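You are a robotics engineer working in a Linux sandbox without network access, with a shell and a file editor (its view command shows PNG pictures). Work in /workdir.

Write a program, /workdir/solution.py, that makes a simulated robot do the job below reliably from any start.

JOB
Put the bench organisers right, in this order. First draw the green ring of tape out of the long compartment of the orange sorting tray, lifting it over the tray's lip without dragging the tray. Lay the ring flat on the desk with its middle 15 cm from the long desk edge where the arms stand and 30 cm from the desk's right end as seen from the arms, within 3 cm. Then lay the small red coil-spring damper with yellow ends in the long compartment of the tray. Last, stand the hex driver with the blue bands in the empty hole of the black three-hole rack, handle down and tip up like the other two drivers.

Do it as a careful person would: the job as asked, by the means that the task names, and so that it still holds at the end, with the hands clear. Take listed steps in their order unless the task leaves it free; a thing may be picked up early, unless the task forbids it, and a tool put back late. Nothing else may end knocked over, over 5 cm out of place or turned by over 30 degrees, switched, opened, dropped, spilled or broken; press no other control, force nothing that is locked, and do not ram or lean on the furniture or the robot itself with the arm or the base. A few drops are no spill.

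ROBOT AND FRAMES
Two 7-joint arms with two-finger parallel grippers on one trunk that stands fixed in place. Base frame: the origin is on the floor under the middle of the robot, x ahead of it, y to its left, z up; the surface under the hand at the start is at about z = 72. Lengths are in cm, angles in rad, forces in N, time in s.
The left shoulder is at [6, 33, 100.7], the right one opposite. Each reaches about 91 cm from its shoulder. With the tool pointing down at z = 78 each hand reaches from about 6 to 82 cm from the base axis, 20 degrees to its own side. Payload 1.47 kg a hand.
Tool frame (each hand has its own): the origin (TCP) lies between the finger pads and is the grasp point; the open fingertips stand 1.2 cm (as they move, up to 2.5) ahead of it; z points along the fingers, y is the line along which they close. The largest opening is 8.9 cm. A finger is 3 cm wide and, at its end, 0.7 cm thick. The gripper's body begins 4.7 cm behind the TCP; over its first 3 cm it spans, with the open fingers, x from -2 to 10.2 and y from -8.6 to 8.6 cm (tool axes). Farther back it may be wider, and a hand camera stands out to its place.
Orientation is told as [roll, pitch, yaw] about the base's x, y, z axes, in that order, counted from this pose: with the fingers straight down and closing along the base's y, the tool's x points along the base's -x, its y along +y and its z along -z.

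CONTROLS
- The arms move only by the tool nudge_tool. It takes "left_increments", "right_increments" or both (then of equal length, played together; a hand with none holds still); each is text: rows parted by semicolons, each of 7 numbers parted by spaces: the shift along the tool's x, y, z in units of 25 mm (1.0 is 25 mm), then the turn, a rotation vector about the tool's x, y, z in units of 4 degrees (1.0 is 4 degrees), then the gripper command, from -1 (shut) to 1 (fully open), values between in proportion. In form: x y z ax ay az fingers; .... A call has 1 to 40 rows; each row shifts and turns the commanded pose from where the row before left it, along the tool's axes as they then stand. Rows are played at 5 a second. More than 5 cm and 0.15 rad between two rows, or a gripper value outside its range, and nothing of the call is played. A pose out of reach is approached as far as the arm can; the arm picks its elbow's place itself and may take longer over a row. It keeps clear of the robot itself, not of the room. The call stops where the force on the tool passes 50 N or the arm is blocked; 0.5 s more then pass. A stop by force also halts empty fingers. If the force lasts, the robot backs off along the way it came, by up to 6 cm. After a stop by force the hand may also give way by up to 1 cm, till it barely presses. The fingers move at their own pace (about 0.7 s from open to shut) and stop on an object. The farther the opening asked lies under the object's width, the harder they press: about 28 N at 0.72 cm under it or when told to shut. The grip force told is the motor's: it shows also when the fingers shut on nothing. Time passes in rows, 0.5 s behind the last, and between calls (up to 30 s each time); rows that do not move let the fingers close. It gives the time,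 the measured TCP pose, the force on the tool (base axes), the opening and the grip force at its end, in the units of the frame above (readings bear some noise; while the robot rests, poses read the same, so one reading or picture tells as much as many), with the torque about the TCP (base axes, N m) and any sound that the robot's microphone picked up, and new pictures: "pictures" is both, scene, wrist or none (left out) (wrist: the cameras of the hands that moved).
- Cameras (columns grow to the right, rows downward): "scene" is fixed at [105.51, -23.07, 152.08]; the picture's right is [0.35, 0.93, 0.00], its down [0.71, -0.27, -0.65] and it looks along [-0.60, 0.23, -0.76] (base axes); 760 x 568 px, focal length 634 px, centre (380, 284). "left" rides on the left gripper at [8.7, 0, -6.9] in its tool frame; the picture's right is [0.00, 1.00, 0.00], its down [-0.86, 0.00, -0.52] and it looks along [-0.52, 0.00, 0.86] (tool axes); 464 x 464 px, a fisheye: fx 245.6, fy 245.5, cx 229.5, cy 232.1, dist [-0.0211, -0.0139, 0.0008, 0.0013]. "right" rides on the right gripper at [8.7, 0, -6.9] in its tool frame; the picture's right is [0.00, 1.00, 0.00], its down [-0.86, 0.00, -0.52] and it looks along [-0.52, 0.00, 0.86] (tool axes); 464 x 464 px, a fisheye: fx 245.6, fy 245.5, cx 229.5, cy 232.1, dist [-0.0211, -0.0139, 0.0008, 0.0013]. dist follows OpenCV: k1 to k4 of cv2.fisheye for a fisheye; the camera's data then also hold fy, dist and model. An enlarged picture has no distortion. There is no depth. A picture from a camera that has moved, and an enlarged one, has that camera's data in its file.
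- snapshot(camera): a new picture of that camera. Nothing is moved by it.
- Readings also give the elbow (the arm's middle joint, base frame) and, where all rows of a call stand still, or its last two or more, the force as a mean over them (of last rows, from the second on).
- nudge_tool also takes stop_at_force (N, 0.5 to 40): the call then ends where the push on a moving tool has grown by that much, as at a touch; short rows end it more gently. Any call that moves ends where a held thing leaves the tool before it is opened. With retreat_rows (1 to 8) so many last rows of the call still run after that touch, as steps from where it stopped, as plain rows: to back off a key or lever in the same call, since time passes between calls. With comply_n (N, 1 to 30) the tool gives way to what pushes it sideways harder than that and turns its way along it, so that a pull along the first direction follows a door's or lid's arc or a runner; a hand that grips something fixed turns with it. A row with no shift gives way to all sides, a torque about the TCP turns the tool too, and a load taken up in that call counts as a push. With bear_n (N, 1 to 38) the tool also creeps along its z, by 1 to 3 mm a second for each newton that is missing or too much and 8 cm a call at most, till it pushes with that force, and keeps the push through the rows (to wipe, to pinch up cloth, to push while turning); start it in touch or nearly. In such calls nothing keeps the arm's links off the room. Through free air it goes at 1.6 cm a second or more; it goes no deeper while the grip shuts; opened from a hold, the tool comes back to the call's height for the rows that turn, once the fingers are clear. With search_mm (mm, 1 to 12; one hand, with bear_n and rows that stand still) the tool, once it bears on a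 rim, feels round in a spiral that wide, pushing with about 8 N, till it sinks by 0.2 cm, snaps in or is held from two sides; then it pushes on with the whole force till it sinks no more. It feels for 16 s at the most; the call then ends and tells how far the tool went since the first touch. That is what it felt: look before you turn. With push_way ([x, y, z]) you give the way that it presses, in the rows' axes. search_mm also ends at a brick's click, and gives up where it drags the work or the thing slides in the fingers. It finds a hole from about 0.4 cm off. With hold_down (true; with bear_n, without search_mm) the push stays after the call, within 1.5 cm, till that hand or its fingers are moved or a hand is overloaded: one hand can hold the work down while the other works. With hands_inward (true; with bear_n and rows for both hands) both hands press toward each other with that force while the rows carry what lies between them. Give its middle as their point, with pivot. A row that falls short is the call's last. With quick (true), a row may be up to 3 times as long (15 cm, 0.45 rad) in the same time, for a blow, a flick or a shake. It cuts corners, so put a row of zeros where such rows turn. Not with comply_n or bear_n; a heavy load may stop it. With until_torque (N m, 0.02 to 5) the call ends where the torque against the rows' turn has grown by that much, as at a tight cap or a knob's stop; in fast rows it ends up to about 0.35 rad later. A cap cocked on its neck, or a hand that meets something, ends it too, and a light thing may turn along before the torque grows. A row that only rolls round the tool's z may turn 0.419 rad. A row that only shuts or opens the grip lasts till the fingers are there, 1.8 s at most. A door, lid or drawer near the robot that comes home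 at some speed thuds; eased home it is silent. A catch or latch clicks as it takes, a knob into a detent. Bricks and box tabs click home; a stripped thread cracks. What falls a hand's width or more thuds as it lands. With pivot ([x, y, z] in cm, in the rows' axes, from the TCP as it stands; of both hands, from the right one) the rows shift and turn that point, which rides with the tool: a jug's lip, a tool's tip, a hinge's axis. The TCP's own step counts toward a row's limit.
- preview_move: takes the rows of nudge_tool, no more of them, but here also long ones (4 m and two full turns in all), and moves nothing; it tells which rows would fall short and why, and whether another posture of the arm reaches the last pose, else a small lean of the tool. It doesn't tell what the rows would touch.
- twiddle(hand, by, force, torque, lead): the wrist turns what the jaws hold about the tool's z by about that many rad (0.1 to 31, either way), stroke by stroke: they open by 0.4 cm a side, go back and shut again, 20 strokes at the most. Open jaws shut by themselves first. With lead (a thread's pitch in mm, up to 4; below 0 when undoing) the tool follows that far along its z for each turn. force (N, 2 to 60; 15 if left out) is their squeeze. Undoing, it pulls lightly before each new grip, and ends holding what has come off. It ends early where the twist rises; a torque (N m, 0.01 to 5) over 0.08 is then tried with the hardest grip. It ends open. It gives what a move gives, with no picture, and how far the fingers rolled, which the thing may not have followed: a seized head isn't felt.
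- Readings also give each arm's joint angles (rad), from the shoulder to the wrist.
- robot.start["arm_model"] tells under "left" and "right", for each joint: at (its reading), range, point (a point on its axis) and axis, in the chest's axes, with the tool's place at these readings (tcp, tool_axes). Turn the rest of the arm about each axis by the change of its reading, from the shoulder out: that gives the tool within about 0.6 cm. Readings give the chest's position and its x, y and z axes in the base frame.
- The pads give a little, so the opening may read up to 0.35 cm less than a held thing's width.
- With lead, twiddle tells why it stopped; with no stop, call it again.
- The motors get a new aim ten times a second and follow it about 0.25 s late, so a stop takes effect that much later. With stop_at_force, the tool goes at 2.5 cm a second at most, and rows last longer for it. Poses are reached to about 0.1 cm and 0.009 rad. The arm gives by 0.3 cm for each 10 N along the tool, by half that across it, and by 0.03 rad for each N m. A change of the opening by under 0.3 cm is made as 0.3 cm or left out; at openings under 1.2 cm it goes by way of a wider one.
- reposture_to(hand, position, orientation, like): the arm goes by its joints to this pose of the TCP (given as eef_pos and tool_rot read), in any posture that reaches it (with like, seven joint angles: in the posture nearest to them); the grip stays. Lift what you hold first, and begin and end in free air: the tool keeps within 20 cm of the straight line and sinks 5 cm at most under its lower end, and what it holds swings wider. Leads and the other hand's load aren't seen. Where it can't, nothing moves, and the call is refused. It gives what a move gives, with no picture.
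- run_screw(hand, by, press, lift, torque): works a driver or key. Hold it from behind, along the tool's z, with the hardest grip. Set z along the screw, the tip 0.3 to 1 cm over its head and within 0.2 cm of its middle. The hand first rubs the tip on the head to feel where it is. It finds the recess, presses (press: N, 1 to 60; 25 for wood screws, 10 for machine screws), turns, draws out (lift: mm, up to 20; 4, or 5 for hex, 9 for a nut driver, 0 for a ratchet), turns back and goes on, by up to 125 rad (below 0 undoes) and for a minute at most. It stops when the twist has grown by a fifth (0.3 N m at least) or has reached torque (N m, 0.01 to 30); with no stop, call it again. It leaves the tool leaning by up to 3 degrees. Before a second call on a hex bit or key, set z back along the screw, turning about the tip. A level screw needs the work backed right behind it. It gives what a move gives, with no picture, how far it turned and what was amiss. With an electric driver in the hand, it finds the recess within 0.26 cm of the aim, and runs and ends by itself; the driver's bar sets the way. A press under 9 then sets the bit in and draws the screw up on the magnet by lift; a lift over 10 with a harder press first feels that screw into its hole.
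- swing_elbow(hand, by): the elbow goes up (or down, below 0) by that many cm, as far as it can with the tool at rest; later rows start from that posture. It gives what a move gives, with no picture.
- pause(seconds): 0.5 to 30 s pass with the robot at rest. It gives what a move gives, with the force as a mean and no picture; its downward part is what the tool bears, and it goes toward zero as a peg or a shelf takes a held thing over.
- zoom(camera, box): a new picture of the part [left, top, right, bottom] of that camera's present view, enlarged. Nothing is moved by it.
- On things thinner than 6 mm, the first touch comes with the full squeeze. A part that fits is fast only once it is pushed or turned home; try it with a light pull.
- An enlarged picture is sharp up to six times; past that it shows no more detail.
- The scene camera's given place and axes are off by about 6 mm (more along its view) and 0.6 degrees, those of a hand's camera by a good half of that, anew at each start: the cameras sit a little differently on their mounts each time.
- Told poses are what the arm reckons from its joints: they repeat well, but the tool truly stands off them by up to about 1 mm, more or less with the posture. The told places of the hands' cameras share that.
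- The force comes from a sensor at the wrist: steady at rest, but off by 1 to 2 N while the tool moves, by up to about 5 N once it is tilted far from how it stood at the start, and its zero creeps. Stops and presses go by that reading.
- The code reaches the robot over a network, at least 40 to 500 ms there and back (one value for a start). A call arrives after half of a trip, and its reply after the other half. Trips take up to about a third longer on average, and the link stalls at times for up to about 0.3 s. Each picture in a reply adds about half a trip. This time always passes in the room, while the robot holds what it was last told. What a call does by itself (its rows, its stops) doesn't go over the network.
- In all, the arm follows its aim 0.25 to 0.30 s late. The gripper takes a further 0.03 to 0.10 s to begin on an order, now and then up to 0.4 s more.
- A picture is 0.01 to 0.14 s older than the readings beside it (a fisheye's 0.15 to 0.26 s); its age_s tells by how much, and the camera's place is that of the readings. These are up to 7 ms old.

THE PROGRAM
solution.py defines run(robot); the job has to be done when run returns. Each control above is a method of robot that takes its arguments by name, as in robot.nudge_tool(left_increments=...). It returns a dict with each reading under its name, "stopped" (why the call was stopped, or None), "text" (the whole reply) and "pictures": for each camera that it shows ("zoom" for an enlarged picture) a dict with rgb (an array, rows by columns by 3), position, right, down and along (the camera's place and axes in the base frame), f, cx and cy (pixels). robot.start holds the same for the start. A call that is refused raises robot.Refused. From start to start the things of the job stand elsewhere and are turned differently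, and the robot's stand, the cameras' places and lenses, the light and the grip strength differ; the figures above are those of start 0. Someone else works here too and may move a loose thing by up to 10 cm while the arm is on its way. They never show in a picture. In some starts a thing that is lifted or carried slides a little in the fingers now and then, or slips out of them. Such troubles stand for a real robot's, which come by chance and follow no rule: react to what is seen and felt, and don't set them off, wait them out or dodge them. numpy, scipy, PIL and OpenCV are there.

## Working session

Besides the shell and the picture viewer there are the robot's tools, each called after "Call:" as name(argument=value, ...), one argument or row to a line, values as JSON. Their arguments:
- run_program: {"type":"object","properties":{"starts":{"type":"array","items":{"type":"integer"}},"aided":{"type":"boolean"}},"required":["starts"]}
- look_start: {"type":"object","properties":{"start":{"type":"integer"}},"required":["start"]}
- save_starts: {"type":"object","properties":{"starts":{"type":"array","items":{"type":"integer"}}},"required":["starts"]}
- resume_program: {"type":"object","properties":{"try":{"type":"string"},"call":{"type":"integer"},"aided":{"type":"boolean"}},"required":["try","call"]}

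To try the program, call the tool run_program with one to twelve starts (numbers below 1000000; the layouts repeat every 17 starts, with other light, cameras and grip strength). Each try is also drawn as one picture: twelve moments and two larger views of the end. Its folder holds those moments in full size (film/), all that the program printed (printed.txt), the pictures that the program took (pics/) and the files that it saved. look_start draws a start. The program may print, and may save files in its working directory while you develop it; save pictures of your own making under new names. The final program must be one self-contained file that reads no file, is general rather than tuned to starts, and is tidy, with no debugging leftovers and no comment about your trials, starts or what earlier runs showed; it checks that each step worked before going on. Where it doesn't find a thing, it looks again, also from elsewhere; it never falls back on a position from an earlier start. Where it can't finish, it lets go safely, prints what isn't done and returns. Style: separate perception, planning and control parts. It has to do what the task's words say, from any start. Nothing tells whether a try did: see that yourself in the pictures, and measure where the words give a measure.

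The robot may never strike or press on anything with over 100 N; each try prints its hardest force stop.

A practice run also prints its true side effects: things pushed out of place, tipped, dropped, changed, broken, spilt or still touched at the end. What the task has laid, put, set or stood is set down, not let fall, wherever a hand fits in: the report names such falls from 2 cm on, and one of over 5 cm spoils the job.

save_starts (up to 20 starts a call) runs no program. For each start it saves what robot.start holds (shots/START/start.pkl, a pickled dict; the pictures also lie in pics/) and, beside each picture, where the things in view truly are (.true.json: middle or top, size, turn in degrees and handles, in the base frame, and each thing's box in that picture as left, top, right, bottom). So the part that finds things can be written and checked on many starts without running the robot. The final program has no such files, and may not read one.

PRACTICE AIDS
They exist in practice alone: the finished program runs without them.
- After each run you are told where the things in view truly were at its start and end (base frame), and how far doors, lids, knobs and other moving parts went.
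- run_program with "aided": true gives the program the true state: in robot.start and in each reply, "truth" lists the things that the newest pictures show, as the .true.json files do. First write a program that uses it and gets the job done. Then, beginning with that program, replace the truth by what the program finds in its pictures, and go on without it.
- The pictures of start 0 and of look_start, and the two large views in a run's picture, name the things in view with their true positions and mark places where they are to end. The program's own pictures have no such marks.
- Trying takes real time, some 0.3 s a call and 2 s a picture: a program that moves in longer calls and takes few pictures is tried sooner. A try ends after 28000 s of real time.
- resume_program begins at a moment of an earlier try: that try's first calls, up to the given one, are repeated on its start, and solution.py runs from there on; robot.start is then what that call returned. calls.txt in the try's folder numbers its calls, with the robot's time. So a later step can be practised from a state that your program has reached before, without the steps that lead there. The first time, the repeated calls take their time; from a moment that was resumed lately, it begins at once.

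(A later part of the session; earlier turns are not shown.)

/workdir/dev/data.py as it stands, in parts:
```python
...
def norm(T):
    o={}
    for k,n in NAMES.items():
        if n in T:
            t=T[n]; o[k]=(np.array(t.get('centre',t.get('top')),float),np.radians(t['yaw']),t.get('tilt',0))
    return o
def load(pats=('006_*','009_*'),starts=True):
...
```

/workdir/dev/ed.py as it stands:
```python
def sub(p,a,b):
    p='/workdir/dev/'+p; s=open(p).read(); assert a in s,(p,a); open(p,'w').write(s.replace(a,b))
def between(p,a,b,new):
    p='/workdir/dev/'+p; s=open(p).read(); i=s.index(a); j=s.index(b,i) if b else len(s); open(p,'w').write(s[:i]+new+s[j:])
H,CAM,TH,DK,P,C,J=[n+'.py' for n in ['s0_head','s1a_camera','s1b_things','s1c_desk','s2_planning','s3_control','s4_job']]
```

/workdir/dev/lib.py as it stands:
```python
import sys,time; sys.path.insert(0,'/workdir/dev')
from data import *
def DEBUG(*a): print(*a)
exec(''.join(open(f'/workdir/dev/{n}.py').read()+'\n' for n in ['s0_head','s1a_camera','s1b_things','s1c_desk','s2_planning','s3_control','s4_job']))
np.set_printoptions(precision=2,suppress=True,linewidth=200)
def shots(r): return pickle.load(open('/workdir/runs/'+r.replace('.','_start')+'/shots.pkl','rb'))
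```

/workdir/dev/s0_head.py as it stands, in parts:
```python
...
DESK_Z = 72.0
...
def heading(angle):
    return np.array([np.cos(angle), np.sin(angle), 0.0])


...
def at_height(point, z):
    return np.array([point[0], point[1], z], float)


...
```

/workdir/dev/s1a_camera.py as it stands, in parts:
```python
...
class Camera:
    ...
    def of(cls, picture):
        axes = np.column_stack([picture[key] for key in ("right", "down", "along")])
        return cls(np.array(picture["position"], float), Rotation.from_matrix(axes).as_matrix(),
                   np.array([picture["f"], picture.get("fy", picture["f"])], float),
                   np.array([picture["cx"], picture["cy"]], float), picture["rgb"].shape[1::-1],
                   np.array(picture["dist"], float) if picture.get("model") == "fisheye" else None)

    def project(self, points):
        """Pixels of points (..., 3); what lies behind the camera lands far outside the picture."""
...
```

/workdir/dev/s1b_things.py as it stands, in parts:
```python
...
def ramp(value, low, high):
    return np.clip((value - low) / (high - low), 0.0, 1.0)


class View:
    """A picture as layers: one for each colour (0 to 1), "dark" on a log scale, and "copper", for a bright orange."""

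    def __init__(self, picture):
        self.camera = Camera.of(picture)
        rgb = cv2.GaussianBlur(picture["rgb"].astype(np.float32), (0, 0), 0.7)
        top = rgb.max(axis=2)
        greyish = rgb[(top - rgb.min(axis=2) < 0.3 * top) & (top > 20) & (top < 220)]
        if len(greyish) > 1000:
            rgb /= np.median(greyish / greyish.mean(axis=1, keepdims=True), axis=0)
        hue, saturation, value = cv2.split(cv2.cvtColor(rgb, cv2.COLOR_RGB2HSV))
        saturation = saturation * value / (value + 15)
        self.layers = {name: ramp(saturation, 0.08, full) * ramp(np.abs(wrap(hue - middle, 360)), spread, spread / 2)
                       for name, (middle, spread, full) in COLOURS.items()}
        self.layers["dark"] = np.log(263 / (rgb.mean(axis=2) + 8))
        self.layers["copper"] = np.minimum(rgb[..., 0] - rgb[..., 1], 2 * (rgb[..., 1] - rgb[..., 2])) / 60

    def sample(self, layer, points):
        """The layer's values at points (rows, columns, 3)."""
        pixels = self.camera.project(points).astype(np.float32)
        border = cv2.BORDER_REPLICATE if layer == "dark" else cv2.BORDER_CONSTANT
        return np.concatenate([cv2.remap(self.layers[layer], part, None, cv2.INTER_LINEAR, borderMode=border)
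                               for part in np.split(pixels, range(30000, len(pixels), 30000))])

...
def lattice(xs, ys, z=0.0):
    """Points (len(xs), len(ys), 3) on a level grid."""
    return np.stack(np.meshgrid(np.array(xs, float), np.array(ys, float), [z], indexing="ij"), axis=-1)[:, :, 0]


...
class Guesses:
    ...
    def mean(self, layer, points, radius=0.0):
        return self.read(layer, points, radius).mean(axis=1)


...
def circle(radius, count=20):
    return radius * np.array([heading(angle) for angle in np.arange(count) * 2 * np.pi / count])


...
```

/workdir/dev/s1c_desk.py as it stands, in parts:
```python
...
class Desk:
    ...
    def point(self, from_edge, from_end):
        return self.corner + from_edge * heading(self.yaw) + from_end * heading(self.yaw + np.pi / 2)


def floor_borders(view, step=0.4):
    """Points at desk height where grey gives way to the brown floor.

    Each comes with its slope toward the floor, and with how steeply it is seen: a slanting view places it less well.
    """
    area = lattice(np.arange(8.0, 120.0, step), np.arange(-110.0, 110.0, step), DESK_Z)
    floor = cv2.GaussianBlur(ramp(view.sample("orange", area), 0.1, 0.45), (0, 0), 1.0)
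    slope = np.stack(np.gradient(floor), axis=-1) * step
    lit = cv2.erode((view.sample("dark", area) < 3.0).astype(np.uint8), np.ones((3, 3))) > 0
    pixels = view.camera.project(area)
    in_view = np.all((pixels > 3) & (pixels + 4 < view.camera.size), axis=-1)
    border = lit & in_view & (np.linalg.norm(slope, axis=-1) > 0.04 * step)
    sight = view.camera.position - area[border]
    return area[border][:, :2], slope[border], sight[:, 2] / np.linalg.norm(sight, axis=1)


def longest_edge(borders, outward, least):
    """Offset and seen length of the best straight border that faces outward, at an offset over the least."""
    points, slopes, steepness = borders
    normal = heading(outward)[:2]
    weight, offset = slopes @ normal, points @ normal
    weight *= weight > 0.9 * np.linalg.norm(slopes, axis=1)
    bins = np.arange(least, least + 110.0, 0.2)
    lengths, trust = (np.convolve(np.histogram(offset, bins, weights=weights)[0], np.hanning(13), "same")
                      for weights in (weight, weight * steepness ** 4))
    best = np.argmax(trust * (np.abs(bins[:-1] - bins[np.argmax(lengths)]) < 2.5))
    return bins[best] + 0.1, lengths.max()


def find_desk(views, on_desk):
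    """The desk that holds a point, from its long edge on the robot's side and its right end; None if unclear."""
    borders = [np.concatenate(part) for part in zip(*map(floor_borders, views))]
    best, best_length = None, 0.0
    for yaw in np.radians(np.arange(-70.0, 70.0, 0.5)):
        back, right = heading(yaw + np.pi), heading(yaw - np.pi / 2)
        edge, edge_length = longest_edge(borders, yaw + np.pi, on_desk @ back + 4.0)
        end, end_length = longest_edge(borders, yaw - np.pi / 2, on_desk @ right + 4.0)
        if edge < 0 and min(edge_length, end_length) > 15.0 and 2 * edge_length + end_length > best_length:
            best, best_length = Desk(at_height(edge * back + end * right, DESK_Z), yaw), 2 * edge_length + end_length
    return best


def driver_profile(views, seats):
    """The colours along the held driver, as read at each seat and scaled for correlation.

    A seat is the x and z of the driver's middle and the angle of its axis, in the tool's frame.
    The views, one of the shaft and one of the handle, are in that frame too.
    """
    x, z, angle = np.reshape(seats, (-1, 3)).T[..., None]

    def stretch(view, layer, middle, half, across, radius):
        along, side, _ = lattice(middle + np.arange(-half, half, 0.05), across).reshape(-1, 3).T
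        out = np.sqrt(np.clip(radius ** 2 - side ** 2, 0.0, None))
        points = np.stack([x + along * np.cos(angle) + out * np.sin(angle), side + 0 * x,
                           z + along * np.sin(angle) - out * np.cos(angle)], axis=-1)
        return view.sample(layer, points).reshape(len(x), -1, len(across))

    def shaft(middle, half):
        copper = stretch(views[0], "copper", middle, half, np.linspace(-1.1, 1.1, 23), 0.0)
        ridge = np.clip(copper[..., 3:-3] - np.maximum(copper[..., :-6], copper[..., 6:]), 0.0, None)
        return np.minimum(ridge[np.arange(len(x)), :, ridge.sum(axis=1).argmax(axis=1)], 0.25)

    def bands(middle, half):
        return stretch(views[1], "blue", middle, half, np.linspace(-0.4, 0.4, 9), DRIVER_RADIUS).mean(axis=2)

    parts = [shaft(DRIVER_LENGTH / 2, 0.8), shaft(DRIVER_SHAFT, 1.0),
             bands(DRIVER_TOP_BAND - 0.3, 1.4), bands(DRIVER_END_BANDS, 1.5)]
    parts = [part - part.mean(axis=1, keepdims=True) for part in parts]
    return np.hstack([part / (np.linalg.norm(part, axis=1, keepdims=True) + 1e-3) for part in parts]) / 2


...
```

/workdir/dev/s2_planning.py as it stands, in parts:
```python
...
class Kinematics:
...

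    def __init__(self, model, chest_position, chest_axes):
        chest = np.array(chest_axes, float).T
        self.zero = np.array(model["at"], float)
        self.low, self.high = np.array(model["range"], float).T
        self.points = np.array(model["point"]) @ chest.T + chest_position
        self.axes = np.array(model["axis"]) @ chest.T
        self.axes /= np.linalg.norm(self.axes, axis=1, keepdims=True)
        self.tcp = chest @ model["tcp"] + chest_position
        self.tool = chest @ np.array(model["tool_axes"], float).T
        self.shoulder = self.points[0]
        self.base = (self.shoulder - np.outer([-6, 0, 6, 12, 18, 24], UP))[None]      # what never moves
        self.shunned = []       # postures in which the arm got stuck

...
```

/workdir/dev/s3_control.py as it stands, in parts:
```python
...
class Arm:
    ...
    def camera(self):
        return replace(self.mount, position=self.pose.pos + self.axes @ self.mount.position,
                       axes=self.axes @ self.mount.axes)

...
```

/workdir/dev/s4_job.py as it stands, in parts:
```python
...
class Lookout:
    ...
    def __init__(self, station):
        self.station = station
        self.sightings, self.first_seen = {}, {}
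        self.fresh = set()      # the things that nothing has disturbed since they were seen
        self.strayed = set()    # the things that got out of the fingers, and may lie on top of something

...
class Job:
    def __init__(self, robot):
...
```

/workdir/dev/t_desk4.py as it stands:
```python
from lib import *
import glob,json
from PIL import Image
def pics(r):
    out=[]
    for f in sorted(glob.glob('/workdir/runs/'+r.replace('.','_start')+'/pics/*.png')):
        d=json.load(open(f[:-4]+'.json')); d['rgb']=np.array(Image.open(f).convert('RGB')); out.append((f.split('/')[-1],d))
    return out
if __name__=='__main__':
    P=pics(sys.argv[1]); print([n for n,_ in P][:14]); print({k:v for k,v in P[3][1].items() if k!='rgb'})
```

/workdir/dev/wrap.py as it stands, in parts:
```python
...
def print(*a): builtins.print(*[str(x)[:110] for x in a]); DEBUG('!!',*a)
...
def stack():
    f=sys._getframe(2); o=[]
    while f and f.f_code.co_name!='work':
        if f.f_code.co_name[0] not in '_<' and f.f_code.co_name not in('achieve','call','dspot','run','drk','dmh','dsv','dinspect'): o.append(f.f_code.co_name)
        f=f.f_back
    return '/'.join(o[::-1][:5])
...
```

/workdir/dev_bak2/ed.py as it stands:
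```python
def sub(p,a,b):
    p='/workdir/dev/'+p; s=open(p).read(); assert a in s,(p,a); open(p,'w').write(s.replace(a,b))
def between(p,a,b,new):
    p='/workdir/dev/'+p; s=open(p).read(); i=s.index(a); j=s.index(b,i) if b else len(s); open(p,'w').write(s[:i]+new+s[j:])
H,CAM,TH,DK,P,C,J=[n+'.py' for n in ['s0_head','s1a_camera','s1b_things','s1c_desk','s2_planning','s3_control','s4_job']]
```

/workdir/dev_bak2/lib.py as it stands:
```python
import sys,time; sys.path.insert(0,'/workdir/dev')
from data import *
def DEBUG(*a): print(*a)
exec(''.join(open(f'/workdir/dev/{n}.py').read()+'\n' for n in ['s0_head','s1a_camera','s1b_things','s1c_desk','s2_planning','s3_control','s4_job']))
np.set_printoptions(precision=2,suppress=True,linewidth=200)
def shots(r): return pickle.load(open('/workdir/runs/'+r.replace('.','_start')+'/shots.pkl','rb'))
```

```bash
cd /workdir/dev; cat > t_desk5.py <<'E'
from t_desk4 import *
P=[d for n,d in pics(sys.argv[1]) if not n.startswith('000') and 'zoom' not in n][:2]
corner=np.array(eval(sys.argv[2])); V=[View(p) for p in P]; true=Desk(at_height(corner,72),0.)
d=find_desk(V,true.point(20.7,50)); print(d.point(15,30),d.corner,np.degrees(d.yaw))
ims=[]
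for v,s in zip(V,P):
    b=floor_borders(v); print(longest_edge(b,np.pi,-39),longest_edge(b,-np.pi/2,0))
    im=cv2.resize((255*(s['rgb'][...,::-1]/255.)**0.7).astype(np.uint8),None,fx=1.5,fy=1.5)
    for q in v.camera.project(np.c_[b[0],np.full(len(b[0]),72.)]): im[int(q[1]*1.5),int(q[0]*1.5)]=(0,255,255)
    for dd,col in ((d,(0,0,255)),(true,(0,255,0))):
        for a in np.arange(0,120,3.):
            for w in (dd.point(a*0.5,0),dd.point(0,a)):
                q=v.camera.project(w)*1.5
                if 0<q[0]<690 and 0<q[1]<690: cv2.circle(im,(int(q[0]),int(q[1])),1,col,-1)
    ims.append(im[:520])
cv2.imwrite('/workdir/view/a.jpg',np.hstack(ims))
E
python3 t_desk5.py 017.34 "(23,-45)"
```

```text
[ 38.35 -12.55  72.  ] [ 23.62 -42.68  72.  ] 0.5
(np.float64(-23.099999999999774), np.float64(63.5296735977754)) (np.float64(42.300000000000004), np.float64(25.19035064149648))
(np.float64(-23.299999999999777), np.float64(33.947048141853884)) (np.float64(44.50000000000001), np.float64(9.50681153521873))
```

View /workdir/view/a.jpg

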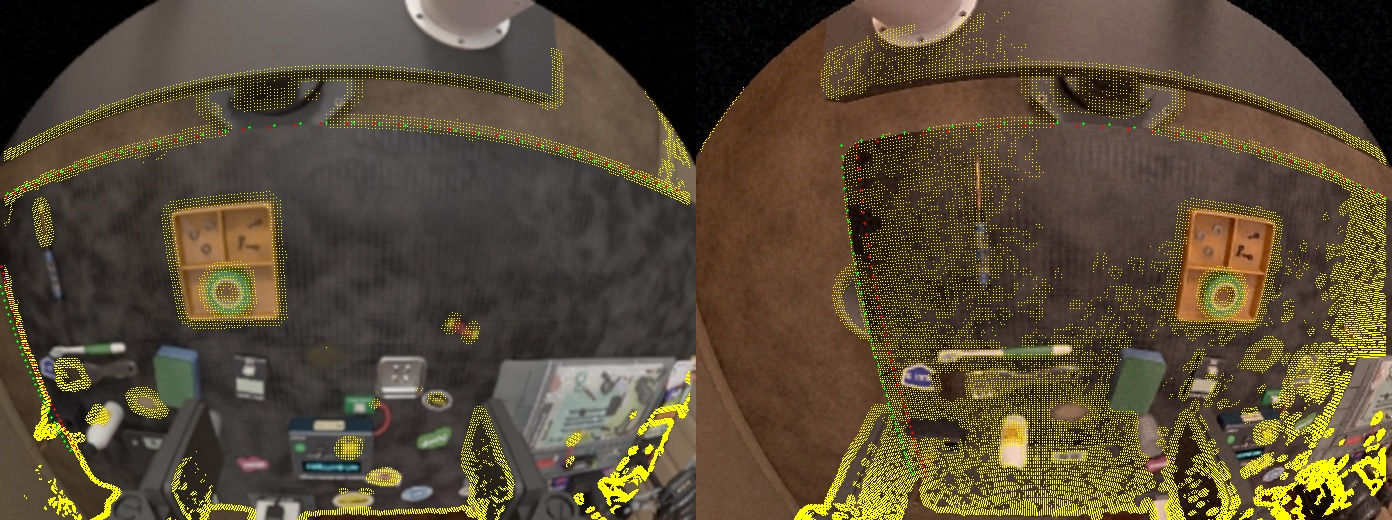

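```bash
cd /workdir/dev; cat > t_desk6.py <<'E'
from t_desk4 import *
STAND={0:(23,-45),1:(23,-40),2:(23,-40),3:(23,-35),4:(18,-40),5:(23,-35),6:(18,-40),7:(18,-35),8:(18,-40),9:(18,-40),10:(18,-50),11:(23,-35),12:(18,-35),13:(18,-45),15:(18,-35),16:(18,-40)}
def true_desk(n):
    if n%17==14: y=-np.pi/4; return Desk(np.array([51.56,4.96,72])-15*heading(y)-30*heading(y+np.pi/2),y)
    return Desk(at_height(STAND[n%17],72),0.)
def surveys():
    for d in sorted(glob.glob('/workdir/runs/0*_start*')):
        r=d.split('/')[-1].replace('_start','.'); 
        if int(r[:3]) in (1,2,3,4,5,7,8,15,16): continue
        P=[]
        for f in sorted(glob.glob(d+'/pics/*t.json'))[2:6]:
            p=json.load(open(f))
            if p['position'][2]>108 and len(P)<2: p['rgb']=np.array(Image.open(f[:-5]+'.png').convert('RGB')); P.append(p)
        if len(P)==2: yield r,P,true_desk(int(r[4:]))
if __name__=='__main__':
    for r,P,T in surveys():
        o=[]
        for p in P:
            c=Camera.of(p); rgb=cv2.GaussianBlur(p['rgb'].astype(np.float32),(0,0),0.7)
            def col(pts):
                q=c.project(np.array(pts)); q=q[(np.linalg.norm(q-232,axis=1)<225)].astype(int)
                return np.median(rgb[q[:,1],q[:,0]],axis=0) if len(q) else np.zeros(3)
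            de=col([T.point(a,b) for a in range(2,25,2) for b in range(2,70,3)]); de2=col([T.point(a,b) for a in range(2,25,1) for b in (1,2,3)])
            fl=col([T.point(a,-2) for a in range(0,20)]+[T.point(-1.5,b) for b in range(0,20)])
            w=lambda x:np.log((x[0]+4)/(x[2]+4))
            o.append('%3.0f %5.2f %5.2f | %3.0f %5.2f'%(de.mean(),w(de),w(de2)-w(de),fl.mean(),w(fl)-w(de)))
        print(r,'    '.join(o))
E
python3 t_desk6.py
```

```text
006.10  47  0.10 -0.10 |   0 -0.10     39  0.07  0.11 |  42  0.56
006.13  54  0.18 -0.18 |   0 -0.18     42  0.09  0.13 |  28  0.43
006.14  46  0.12 -0.12 |  80  0.13     54  0.16  0.07 |  59 -0.10
006.3  39  0.11 -0.11 |   0 -0.11     47  0.01  0.06 |  52  0.39
009.18  29  0.08  0.25 |   0 -0.08     46 -0.05  0.16 |  54  0.43
009.19  51  0.11  0.06 |  49  0.41     27  0.06  0.10 |   0 -0.06
009.21  46  0.24 -0.24 |   0 -0.24     52  0.10  0.02 |  38  0.44
009.22  34  0.18  0.07 |   0 -0.18     48  0.11  0.01 |  56  0.39
009.23  36  0.31 -0.31 |   0 -0.31     47  0.16  0.09 |  30  0.55
009.24  48  0.09  0.05 |  28  0.41     35  0.01  0.02 |   0 -0.01
009.25  36  0.30 -0.30 |   0 -0.30     52  0.15  0.10 |  33  0.48
009.26  37  0.24 -0.24 |   0 -0.24     45  0.09  0.11 |  32  0.31
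011.27  34  0.19 -0.19 |   0 -0.19     29  0.29  0.15 |  37  0.54
011.28  27  0.15  0.16 |  30  0.54     30  0.27  0.03 |  43  0.33
012.21  39  0.19  0.11 |   0 -0.19     48  0.10  0.04 |  37  0.43
012.23  32  0.27  0.01 |   0 -0.27     44  0.17  0.09 |  33  0.48
012.27  33  0.20 -0.20 |   0 -0.20     29  0.33  0.14 |  37  0.49
012.29  32  0.16 -0.08 |   0 -0.16     53  0.13  0.08 |  28  0.36
012.30  36  0.26 -0.26 |   0 -0.26     50  0.13  0.16 |  39  0.35
012.31  49 -0.03  0.07 |  30  0.11     58  0.15  0.05 |  77  0.20
013.21  39  0.19  0.11 |   0 -0.19     47  0.09  0.06 |  36  0.45
013.31  49 -0.03  0.09 |  31  0.13     58  0.13  0.09 |  76  0.23
013.32  33  0.31  0.11 |   0 -0.31     43  0.25  0.01 |  30  0.14
013.33  38  0.17 -0.03 |   0 -0.17     38  0.18  0.08 |  28  0.41
014.1  39  0.21  0.03 |   0 -0.21     48  0.31  0.08 |  62  0.39
014.2  26  0.14  0.25 |   0 -0.14     32  0.13  0.14 |  43  0.42
014.4  34  0.20  0.02 |   0 -0.20     52  0.25  0.10 |  35  0.46
014.5  32  0.34  0.09 |  40  0.49     43  0.02  0.05 |  55  0.32
014.6  36  0.24 -0.01 |   0 -0.24     44  0.09  0.10 |  31  0.33
014.7  37  0.20  0.02 |   0 -0.20     49  0.18  0.00 |  38  0.18
014.8  40  0.16  0.17 |   0 -0.16     50  0.15  0.06 |  35  0.37
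014.9  35  0.29  0.13 |   0 -0.29     36  0.20  0.10 |  26  0.46
017.34  30  0.21  0.36 |   0 -0.21     33  0.51  0.22 |  46  0.47
017.35  33  0.07  0.04 |   0 -0.07     32  0.08  0.02 |  44  0.40
017.44  24  0.02 -0.02 |   0 -0.02     34  0.02  0.15 |  44  0.55
017.45  38  0.09  0.16 |  41  0.51     58  0.07 -0.02 |  68  0.29
017.46  35  0.10  0.02 |   0 -0.10     45  0.20  0.04 |  26  0.30
017.47  37  0.24 -0.24 |   0 -0.24     43  0.26  0.22 |  44  0.48
017.48  39  0.15  0.06 |  29  0.24     58  0.10  0.04 |  70  0.21
017.49  54  0.21 -0.08 |  57  0.43     56  0.22  0.06 |  33  0.20
017.50  39  0.17 -0.07 |   0 -0.17     48  0.06  0.09 |  32  0.47
```

```bash
cd /workdir/dev; python3 - <<'E'
from ed import *
between(TH,'    """A picture as layers','    def __init__(self, picture)','''    """A picture as layers: one for each colour (0 to 1), "copper" for a bright orange, and "dark" and "warm" (logs)."""

''')
sub(TH,'''        self.layers["copper"]''','''        self.layers["warm"] = np.log((rgb[..., 0] + 4) / (rgb[..., 2] + 4))
        self.layers["copper"]''')
between(DK,'def floor_borders','def driver_profile','''def floor_borders(view, step=0.4):
    """Points at desk height where the desk's own hue gives way to the warmer floor.

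    Each comes with its slope toward the floor, and with how steeply it is seen: a slanting view places it less well.
    """
    area = lattice(np.arange(8.0, 120.0, step), np.arange(-110.0, 110.0, step), DESK_Z)
    sight = view.camera.position - area
    steepness = sight[..., 2] / np.linalg.norm(sight, axis=-1)
    pixels = view.camera.project(area)
    in_view = np.all((pixels > 3) & (pixels + 4 < view.camera.size), axis=-1)
    clear = cv2.erode((in_view & (view.sample("dark", area) < 3.0)).astype(np.uint8), np.ones((3, 3))) > 0
    warmth = cv2.GaussianBlur(view.sample("warm", area), (0, 0), 1.0)
    floor = ramp(warmth - np.percentile(warmth[in_view & (steepness > 0.8)], 30), 0.0, 0.5)
    slope = np.stack(np.gradient(floor), axis=-1) * step
    border = clear & (np.linalg.norm(slope, axis=-1) > 0.05 * step)
    return area[border][:, :2], slope[border], steepness[border]


def longest_edge(borders, outward, least):
    """The best straight border that faces outward, at an offset over the least.

    Returns its offset, its length, and the length of the steeply seen part, by which the offset is measured.
    """
    points, slopes, steepness = borders
    normal = heading(outward)[:2]
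    weight, offset = slopes @ normal, points @ normal
    weight *= np.abs(weight) > 0.85 * np.linalg.norm(slopes, axis=1)
    bins = np.arange(least, least + 110.0, 0.2)
    lengths, steep = (np.convolve(np.histogram(offset, bins, weights=weights)[0], np.hanning(13), "same")
                      for weights in (weight.clip(0.0), weight * ramp(steepness, 0.65, 0.85)))
    best = np.argmax(steep * (np.abs(bins[:-1] - bins[np.argmax(lengths)]) < 3.0))
    return bins[best] + 0.1, lengths.max(), steep[best]


def find_desk(views, on_desk):
    """The desk that holds a point, from its long edge on the robot's side and its right end; None if unclear."""
    borders = [np.concatenate(part) for part in zip(*map(floor_borders, views))]
    best, best_length = None, 0.0
    for yaw in np.radians(np.arange(-70.0, 70.0, 0.5)):
        back, right = heading(yaw + np.pi), heading(yaw - np.pi / 2)
        edge, edge_length, edge_steep = longest_edge(borders, yaw + np.pi, on_desk @ back + 4.0)
        end, end_length, end_steep = longest_edge(borders, yaw - np.pi / 2, on_desk @ right + 4.0)
        if edge < 0 and 2 * edge_length + end_length > best_length:
            best_length = 2 * edge_length + end_length
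            best = Desk(at_height(edge * back + end * right, DESK_Z), yaw) if min(edge_steep, end_steep) > 5.0 else None
            DBG[:] = edge_length, edge_steep, end_length, end_steep
    return best


''')
E
cat > t_desk7.py <<'E'
from t_desk6 import *
import lib; lib.DBG=[]
E=[]
for r,P,T in surveys():
    d=find_desk([View(p) for p in P],T.point(20.7,50))
    if d: e=(d.point(15,30)-T.point(15,30))[:2]; E.append(e)
    print(r,*((e.round(1),round(np.degrees(d.yaw-T.yaw),1)) if d else ('NONE',)),*np.round(lib.DBG).astype(int),end=' | ')
E=np.array(E); print('\n',E.mean(0),E.std(0),np.linalg.norm(E,axis=1).max())
E
python3 t_desk7.py
```

```text
006.10 [-0.   0.9] 0.0 44 31 26 13 | 006.13 [0.  0.7] -0.5 48 32 28 16 | 006.14 [-0.8  0.1] 0.0 34 23 25 19 | 006.3 [-0.   0.5] 0.0 52 33 38 23 | 009.18 [0.6 0.3] 0.0 70 43 28 13 | 009.19 [-0.2  0.5] 0.0 74 48 41 15 | 009.21 [ 0.2 -0.3] 0.0 71 46 33 18 | 009.22 [-0.4  0.3] 0.0 64 40 51 19 | 009.23 [-0.4  0.9] 0.0 65 44 44 17 | 009.24 [-0.4  0.5] 0.0 65 42 48 22 | 009.25 [-0.2  0.6] -0.5 61 44 38 16 | 009.26 [0.4 0.3] 0.0 70 45 43 18 | 011.27 [0.2 0.1] 0.5 67 46 14 6 | 011.28 [-0.4 -0.1] 0.0 59 38 40 15 | 012.21 [ 0.2 -0.1] 0.0 68 42 33 15 | 012.23 [-0.2  0.8] 0.5 68 45 46 15 | 012.27 [0.2 0.1] 0.5 67 46 14 7 | 012.29 [-0.   0.4] 0.5 60 37 59 19 | 012.30 [-0.   0.3] 0.0 68 46 21 7 | 012.31 [-0.2  0.1] 0.0 62 30 54 22 | 013.21 [ 0.2 -0.1] 0.0 68 43 33 15 | 013.31 [0.1 0.1] 0.0 63 30 53 22 | 013.32 [0.6 0.3] 0.0 61 42 33 17 | 013.33 [-0.   0.2] 0.5 61 39 44 14 | 014.1 [0.2 0.3] 0.0 69 44 41 10 | 014.2 [0.2 1.1] 0.0 71 47 34 12 | 014.4 [-0.   0.7] 0.0 62 42 43 14 | 014.5 [0.2 0.7] 0.0 62 40 44 17 | 014.6 [0.2 0.5] 0.0 61 40 40 16 | 014.7 [-0.4  0.5] 0.0 64 40 51 19 | 014.8 [-0.2  0.1] 0.0 66 43 37 15 | 014.9 [-0.   0.7] 0.0 58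 40 28 14 | 017.34 NONE 64 44 18 2 | 017.35 [-0.4 -0. ] -0.5 60 39 44 13 | 017.44 [0.4 0.7] 0.0 74 52 17 9 | 017.45 [-0.4  0.5] 0.0 64 41 52 17 | 017.46 [-0.  -0.1] 0.0 62 40 48 18 | 017.47 [-0.4  0.7] 0.0 64 46 23 7 | 017.48 [-0.4  0.2] 0.0 44 26 60 21 | 017.49 [-0.2  0.9] 0.0 62 39 55 19 | 017.50 [-0.   0.5] 0.0 67 42 45 17 | 
 [-0.04  0.38] [0.3  0.34] 1.118033988749814
```

```bash
cd /workdir/dev; sed -i 's|np.log((rgb\[..., 0\] + 4) / (rgb\[..., 2\] + 4))|np.log((rgb[..., 0] + 20) / (rgb[..., 2] + 20))|' s1b_things.py; sed -i 's|30), 0.0, 0.5)|30), 0.0, 0.35)|' s1c_desk.py; python3 t_desk7.py | tr '|' '\n' | awk 'NF>5{print $1,$(NF-2),$NF; next}{print}' | tr '\n' ';'; python3 t_desk7.py | tr '|' '\n' | grep "017.34\|NONE"
```

```text
006.10 26 15;006.13 26 18;006.14 26 20;006.3 34 24;009.18 47 14;009.19 52 16;009.21 42 19;009.22 43 20;009.23 37 19;009.24 35 22;009.25 35 18;009.26 40 19;011.27 43 9;011.28 43 16;012.21 43 17;012.23 42 16;012.27 43 9;012.29 36 20;012.30 44 8;012.31 34 24;013.21 43 17;013.31 34 23;013.32 42 18;013.33 39 16;014.1 52 12;014.2 53 14;014.4 41 16;014.5 45 18;014.6 39 17;014.7 41 21;014.8 43 16;014.9 37 15;017.34 53 6;017.35 44 14;017.44 51 10;017.45 47 19;017.46 38 20;017.47 45 10;017.48 25 22;017.49 39 20;017.50 42 18; ; [0.04 0.34] [0.31 0.34] 1.118033988749814; 017.34 [-0.   0.3] 0.0 77 53 18 6 
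```

```bash
cd /workdir && ls dev && cat dev/build.sh && cat dev/s1c_desk.py
```

```text
aided_job.py
brief.sh
build.sh
data.py
ed.py
kin0.py
lib.py
probe2.py
probe3.py
probe4.py
probe5.py
probe6.py
s0_head.py
s1a_camera.py
s1b_things.py
s1c_desk.py
s2_planning.py
s3_control.py
s4_job.py
show.py
t_col.py
t_desk.py
t_desk2.py
t_desk3.py
t_desk4.py
t_desk5.py
t_desk6.py
t_desk7.py
t_find.py
t_height.py
t_height2.py
t_plan.py
t_plan2.py
t_plan3.py
t_plan4.py
t_plan5.py
t_plan6.py
t_plan7.py
t_plan8.py
t_plan9.py
t_seat.py
t_seat2.py
t_seat3.py
tile.py
wrap.py
#!/bin/bash
# build.sh [dev]
cd /workdir/dev; python3 - "$@" <<'P'
import sys,re
s='\n\n\n'.join(open(n+'.py').read().strip('\n') for n in ['s0_head','s1a_camera','s1b_things','s1c_desk','s2_planning','s3_control','s4_job'])+'\n'
if len(sys.argv)>1: s+=open('wrap.py').read()
else: s=re.sub(r'(?m)^ *DEBUG\(.*\n','',s)
open('../solution.py','w').write(s); compile(s,'solution','exec'); print(len(s.splitlines()),'lines')
P
# ======================================================================================
# Perception: the desk's edges, and the driver's seat in the fingers
# ======================================================================================

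@dataclass(frozen=True, eq=False)
class Desk:
    corner: np.ndarray      # where the edge at the robot meets the right end
    yaw: float              # from that edge across the desk

    def point(self, from_edge, from_end):
        return self.corner + from_edge * heading(self.yaw) + from_end * heading(self.yaw + np.pi / 2)


def floor_borders(view, step=0.4):
    """Points at desk height where the desk's own hue gives way to the warmer floor.

    Each comes with its slope toward the floor, and with how steeply it is seen: a slanting view places it less well.
    """
    area = lattice(np.arange(8.0, 120.0, step), np.arange(-110.0, 110.0, step), DESK_Z)
    sight = view.camera.position - area
    steepness = sight[..., 2] / np.linalg.norm(sight, axis=-1)
    pixels = view.camera.project(area)
    in_view = np.all((pixels > 3) & (pixels + 4 < view.camera.size), axis=-1)
    clear = cv2.erode((in_view & (view.sample("dark", area) < 3.0)).astype(np.uint8), np.ones((3, 3))) > 0
    warmth = cv2.GaussianBlur(view.sample("warm", area), (0, 0), 1.0)
    floor = ramp(warmth - np.percentile(warmth[in_view & (steepness > 0.8)], 30), 0.0, 0.35)
    slope = np.stack(np.gradient(floor), axis=-1) * step
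    border = clear & (np.linalg.norm(slope, axis=-1) > 0.05 * step)
    return area[border][:, :2], slope[border], steepness[border]


def longest_edge(borders, outward, least):
    """The best straight border that faces outward, at an offset over the least.

    Returns its offset, its length, and the length of the steeply seen part, by which the offset is measured.
    """
    points, slopes, steepness = borders
    normal = heading(outward)[:2]
    weight, offset = slopes @ normal, points @ normal
    weight *= np.abs(weight) > 0.85 * np.linalg.norm(slopes, axis=1)
    bins = np.arange(least, least + 110.0, 0.2)
    lengths, steep = (np.convolve(np.histogram(offset, bins, weights=weights)[0], np.hanning(13), "same")
                      for weights in (weight.clip(0.0), weight * ramp(steepness, 0.65, 0.85)))
    best = np.argmax(steep * (np.abs(bins[:-1] - bins[np.argmax(lengths)]) < 3.0))
    return bins[best] + 0.1, lengths.max(), steep[best]


def find_desk(views, on_desk):
    """The desk that holds a point, from its long edge on the robot's side and its right end; None if unclear."""
    borders = [np.concatenate(part) for part in zip(*map(floor_borders, views))]
    best, best_length = None, 0.0
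    for yaw in np.radians(np.arange(-70.0, 70.0, 0.5)):
        back, right = heading(yaw + np.pi), heading(yaw - np.pi / 2)
        edge, edge_length, edge_steep = longest_edge(borders, yaw + np.pi, on_desk @ back + 4.0)
        end, end_length, end_steep = longest_edge(borders, yaw - np.pi / 2, on_desk @ right + 4.0)
        if edge < 0 and 2 * edge_length + end_length > best_length:
            best_length = 2 * edge_length + end_length
            best = Desk(at_height(edge * back + end * right, DESK_Z), yaw) if min(edge_steep, end_steep) > 5.0 else None
            DBG[:] = edge_length, edge_steep, end_length, end_steep
    return best


def driver_profile(views, seats):
    """The colours along the held driver, as read at each seat and scaled for correlation.

    A seat is the x and z of the driver's middle and the angle of its axis, in the tool's frame.
    The views, one of the shaft and one of the handle, are in that frame too.
    """
    x, z, angle = np.reshape(seats, (-1, 3)).T[..., None]

    def stretch(view, layer, middle, half, across, radius):
        along, side, _ = lattice(middle + np.arange(-half, half, 0.05), across).reshape(-1, 3).T
        out = np.sqrt(np.clip(radius ** 2 - side ** 2, 0.0, None))
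        points = np.stack([x + along * np.cos(angle) + out * np.sin(angle), side + 0 * x,
                           z + along * np.sin(angle) - out * np.cos(angle)], axis=-1)
        return view.sample(layer, points).reshape(len(x), -1, len(across))

    def shaft(middle, half):
        copper = stretch(views[0], "copper", middle, half, np.linspace(-1.1, 1.1, 23), 0.0)
        ridge = np.clip(copper[..., 3:-3] - np.maximum(copper[..., :-6], copper[..., 6:]), 0.0, None)
        return np.minimum(ridge[np.arange(len(x)), :, ridge.sum(axis=1).argmax(axis=1)], 0.25)

    def bands(middle, half):
        return stretch(views[1], "blue", middle, half, np.linspace(-0.4, 0.4, 9), DRIVER_RADIUS).mean(axis=2)

    parts = [shaft(DRIVER_LENGTH / 2, 0.8), shaft(DRIVER_SHAFT, 1.0),
             bands(DRIVER_TOP_BAND - 0.3, 1.4), bands(DRIVER_END_BANDS, 1.5)]
    parts = [part - part.mean(axis=1, keepdims=True) for part in parts]
    return np.hstack([part / (np.linalg.norm(part, axis=1, keepdims=True) + 1e-3) for part in parts]) / 2


def follow_seat(profile, views, seat):
    """The seat near this one at which the views show the driver's known profile, and how well (1 at best)."""
    def score(seats):
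        return driver_profile(views, seats) @ profile - 0.02 * (seats[:, 1] - seat[1]) ** 2

    starts = seat + np.array([[x, z, turn] for x in np.arange(-2.1, 2.2, 0.3) for z in (-0.3, 0.0, 0.3)
                              for turn in np.arange(-0.3, 0.31, 0.03)])
    climbs = [climb(score, start, np.array([0.1, 0.1, 0.012]), 7) for start in starts[np.argsort(-score(starts))[:4]]]
    return max(climbs, key=lambda result: result[1])
```

```bash
cd /workdir && cat dev/s0_head.py dev/s1a_camera.py
```

```text
"""Put the bench organisers right.

1. Lift the green tape ring out of the tray and lay it at the asked place on the desk.
2. Lay the red damper in the tray's long compartment.
3. Stand the blue-banded hex driver in the rack's empty hole.

The parts of this file: geometry, perception, planning, control, and the job itself.
Lengths are in cm, angles in rad, and places in the robot's base frame.
"""
from dataclasses import dataclass, replace
from itertools import islice

import cv2
import numpy as np
from scipy.spatial.transform import Rotation

# ======================================================================================
# The things of the job, the robot's hand, and geometry
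# ======================================================================================

DESK_Z = 72.0
TAPE_FROM_EDGE, TAPE_FROM_END = 15.0, 30.0

TAPE_RADIUS, TAPE_CORE_RADIUS, TAPE_HEIGHT = 3.1, 2.05, 1.9
TRAY_LENGTH, TRAY_WIDTH, TRAY_HEIGHT, TRAY_FLOOR = 15.0, 13.0, 2.2, 0.4
BAY_OFFSET, BAY_LENGTH, BAY_WIDTH = 3.7, 12.4, 7.0     # the tray's long compartment
DAMPER_RADIUS, DAMPER_END = 0.7, 2.2                   # its yellow ends, from its middle
DRIVER_LENGTH, DRIVER_RADIUS = 16.8, 0.8
DRIVER_SHAFT, DRIVER_TOP_BAND, DRIVER_END_BANDS = 2.3, -0.25, -7.0      # from its middle toward its tip
RACK_HEIGHT, RACK_FLOOR = 5.0, 0.4
HOLE_SIZE, HOLE_PITCH = 2.1, 3.2
STANDING_BAND = RACK_FLOOR + DRIVER_LENGTH / 2 + DRIVER_TOP_BAND - RACK_HEIGHT      # over the rack's top

FULL_OPENING = 8.9
FINGER_HALF_WIDTH = 1.5
CAMERA_IN_TOOL = np.array([8.7, 0.0, -6.9])

UP = np.array([0.0, 0.0, 1.0])
FINGERS_DOWN = np.diag([-1.0, 1.0, -1.0])


def wrap(angle, period=2 * np.pi):
    return (angle + period / 2) % period - period / 2


def heading(angle):
    return np.array([np.cos(angle), np.sin(angle), 0.0])


def bearing(vector):
    return float(np.arctan2(vector[1], vector[0]))


def at_height(point, z):
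    return np.array([point[0], point[1], z], float)


def flat_distance(a, b):
    return float(np.hypot(a[0] - b[0], a[1] - b[1]))


def finger_reach(opening):
    """How far the fingertips stand ahead of the TCP; they swing on an arc as they close."""
    return float(np.interp(opening, [0.0, 1.6, 3.6, 6.2, 8.0, 8.9], [2.47, 2.55, 2.5, 2.12, 1.6, 1.25]))


@dataclass(frozen=True, eq=False)
class Pose:
    """A tool pose: the roll tilts the closing line out of the level, and the pitch turns about that line.

    The yaw is not wrapped: it tells the way round.
    """
    pos: np.ndarray
    yaw: float
    pitch: float = 0.0
    roll: float = 0.0

    @property
    def axes(self):
        return Rotation.from_euler("ZXY", [self.yaw, self.roll, self.pitch]).as_matrix() @ FINGERS_DOWN

    @property
    def angles(self):
        return np.array([self.yaw, self.pitch, self.roll])

    def moved(self, shift):
        return replace(self, pos=self.pos + shift)

    def at(self, z):
        return replace(self, pos=at_height(self.pos, z))

    def steps_to(self, goal, shift, turn):
        """Evenly spaced poses up to the goal, no farther apart than shift and turn."""
        way, swing = goal.pos - self.pos, goal.angles - self.angles
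        count = max(1, int(np.ceil(max(np.linalg.norm(way) / shift, np.linalg.norm(swing) / turn))))
        return [Pose(self.pos + way * k / count, *(self.angles + swing * k / count)) for k in range(1, count)] + [goal]


def steps_along(start, poses, shift, turn):
    steps = []
    for before, after in zip([start, *poses], poses):
        steps += before.steps_to(after, shift, turn)
    return steps


# ======================================================================================
# Perception: cameras and pictures
# ======================================================================================

@dataclass(frozen=True, eq=False)
class Camera:
    position: np.ndarray
    axes: np.ndarray          # columns: the picture's right, its down, and the line of sight
    focal: np.ndarray
    centre: np.ndarray
    size: tuple               # columns, rows
    fisheye: object           # the fisheye's coefficients, or None

    @classmethod
    def of(cls, picture):
        axes = np.column_stack([picture[key] for key in ("right", "down", "along")])
        return cls(np.array(picture["position"], float), Rotation.from_matrix(axes).as_matrix(),
                   np.array([picture["f"], picture.get("fy", picture["f"])], float),
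                   np.array([picture["cx"], picture["cy"]], float), picture["rgb"].shape[1::-1],
                   np.array(picture["dist"], float) if picture.get("model") == "fisheye" else None)

    def project(self, points):
        """Pixels of points (..., 3); what lies behind the camera lands far outside the picture."""
        local = (np.asarray(points, float) - self.position) @ self.axes
        depth = np.maximum(local[..., 2:], 1e-3)
        plane = local[..., :2] / depth
        if self.fisheye is not None:
            radius = np.linalg.norm(plane, axis=-1, keepdims=True) + 1e-9
            angle = np.arctan(radius)
            plane = plane / radius * angle * np.polyval([*self.fisheye[::-1], 1.0], angle ** 2)
        return np.where(local[..., 2:] > 1e-3, np.clip(plane * self.focal + self.centre, -1e4, 1e4), -1e4)

    def box_around(self, point, radius):
        """The part of the picture that shows a ball, for a zoom; None if it is out of view."""
        pixel = self.project(point)
        if np.any(pixel < 0) or np.any(pixel > self.size):
            return None
        span = radius * self.focal[0] / np.linalg.norm(point - self.position) / min(self.size)
        half = np.clip(span, 1 / 12, 0.35) * np.array(self.size)
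        middle = np.clip(pixel, half, self.size - half)
        return [int(round(v)) for v in (*(middle - half), *(middle + half))]
```

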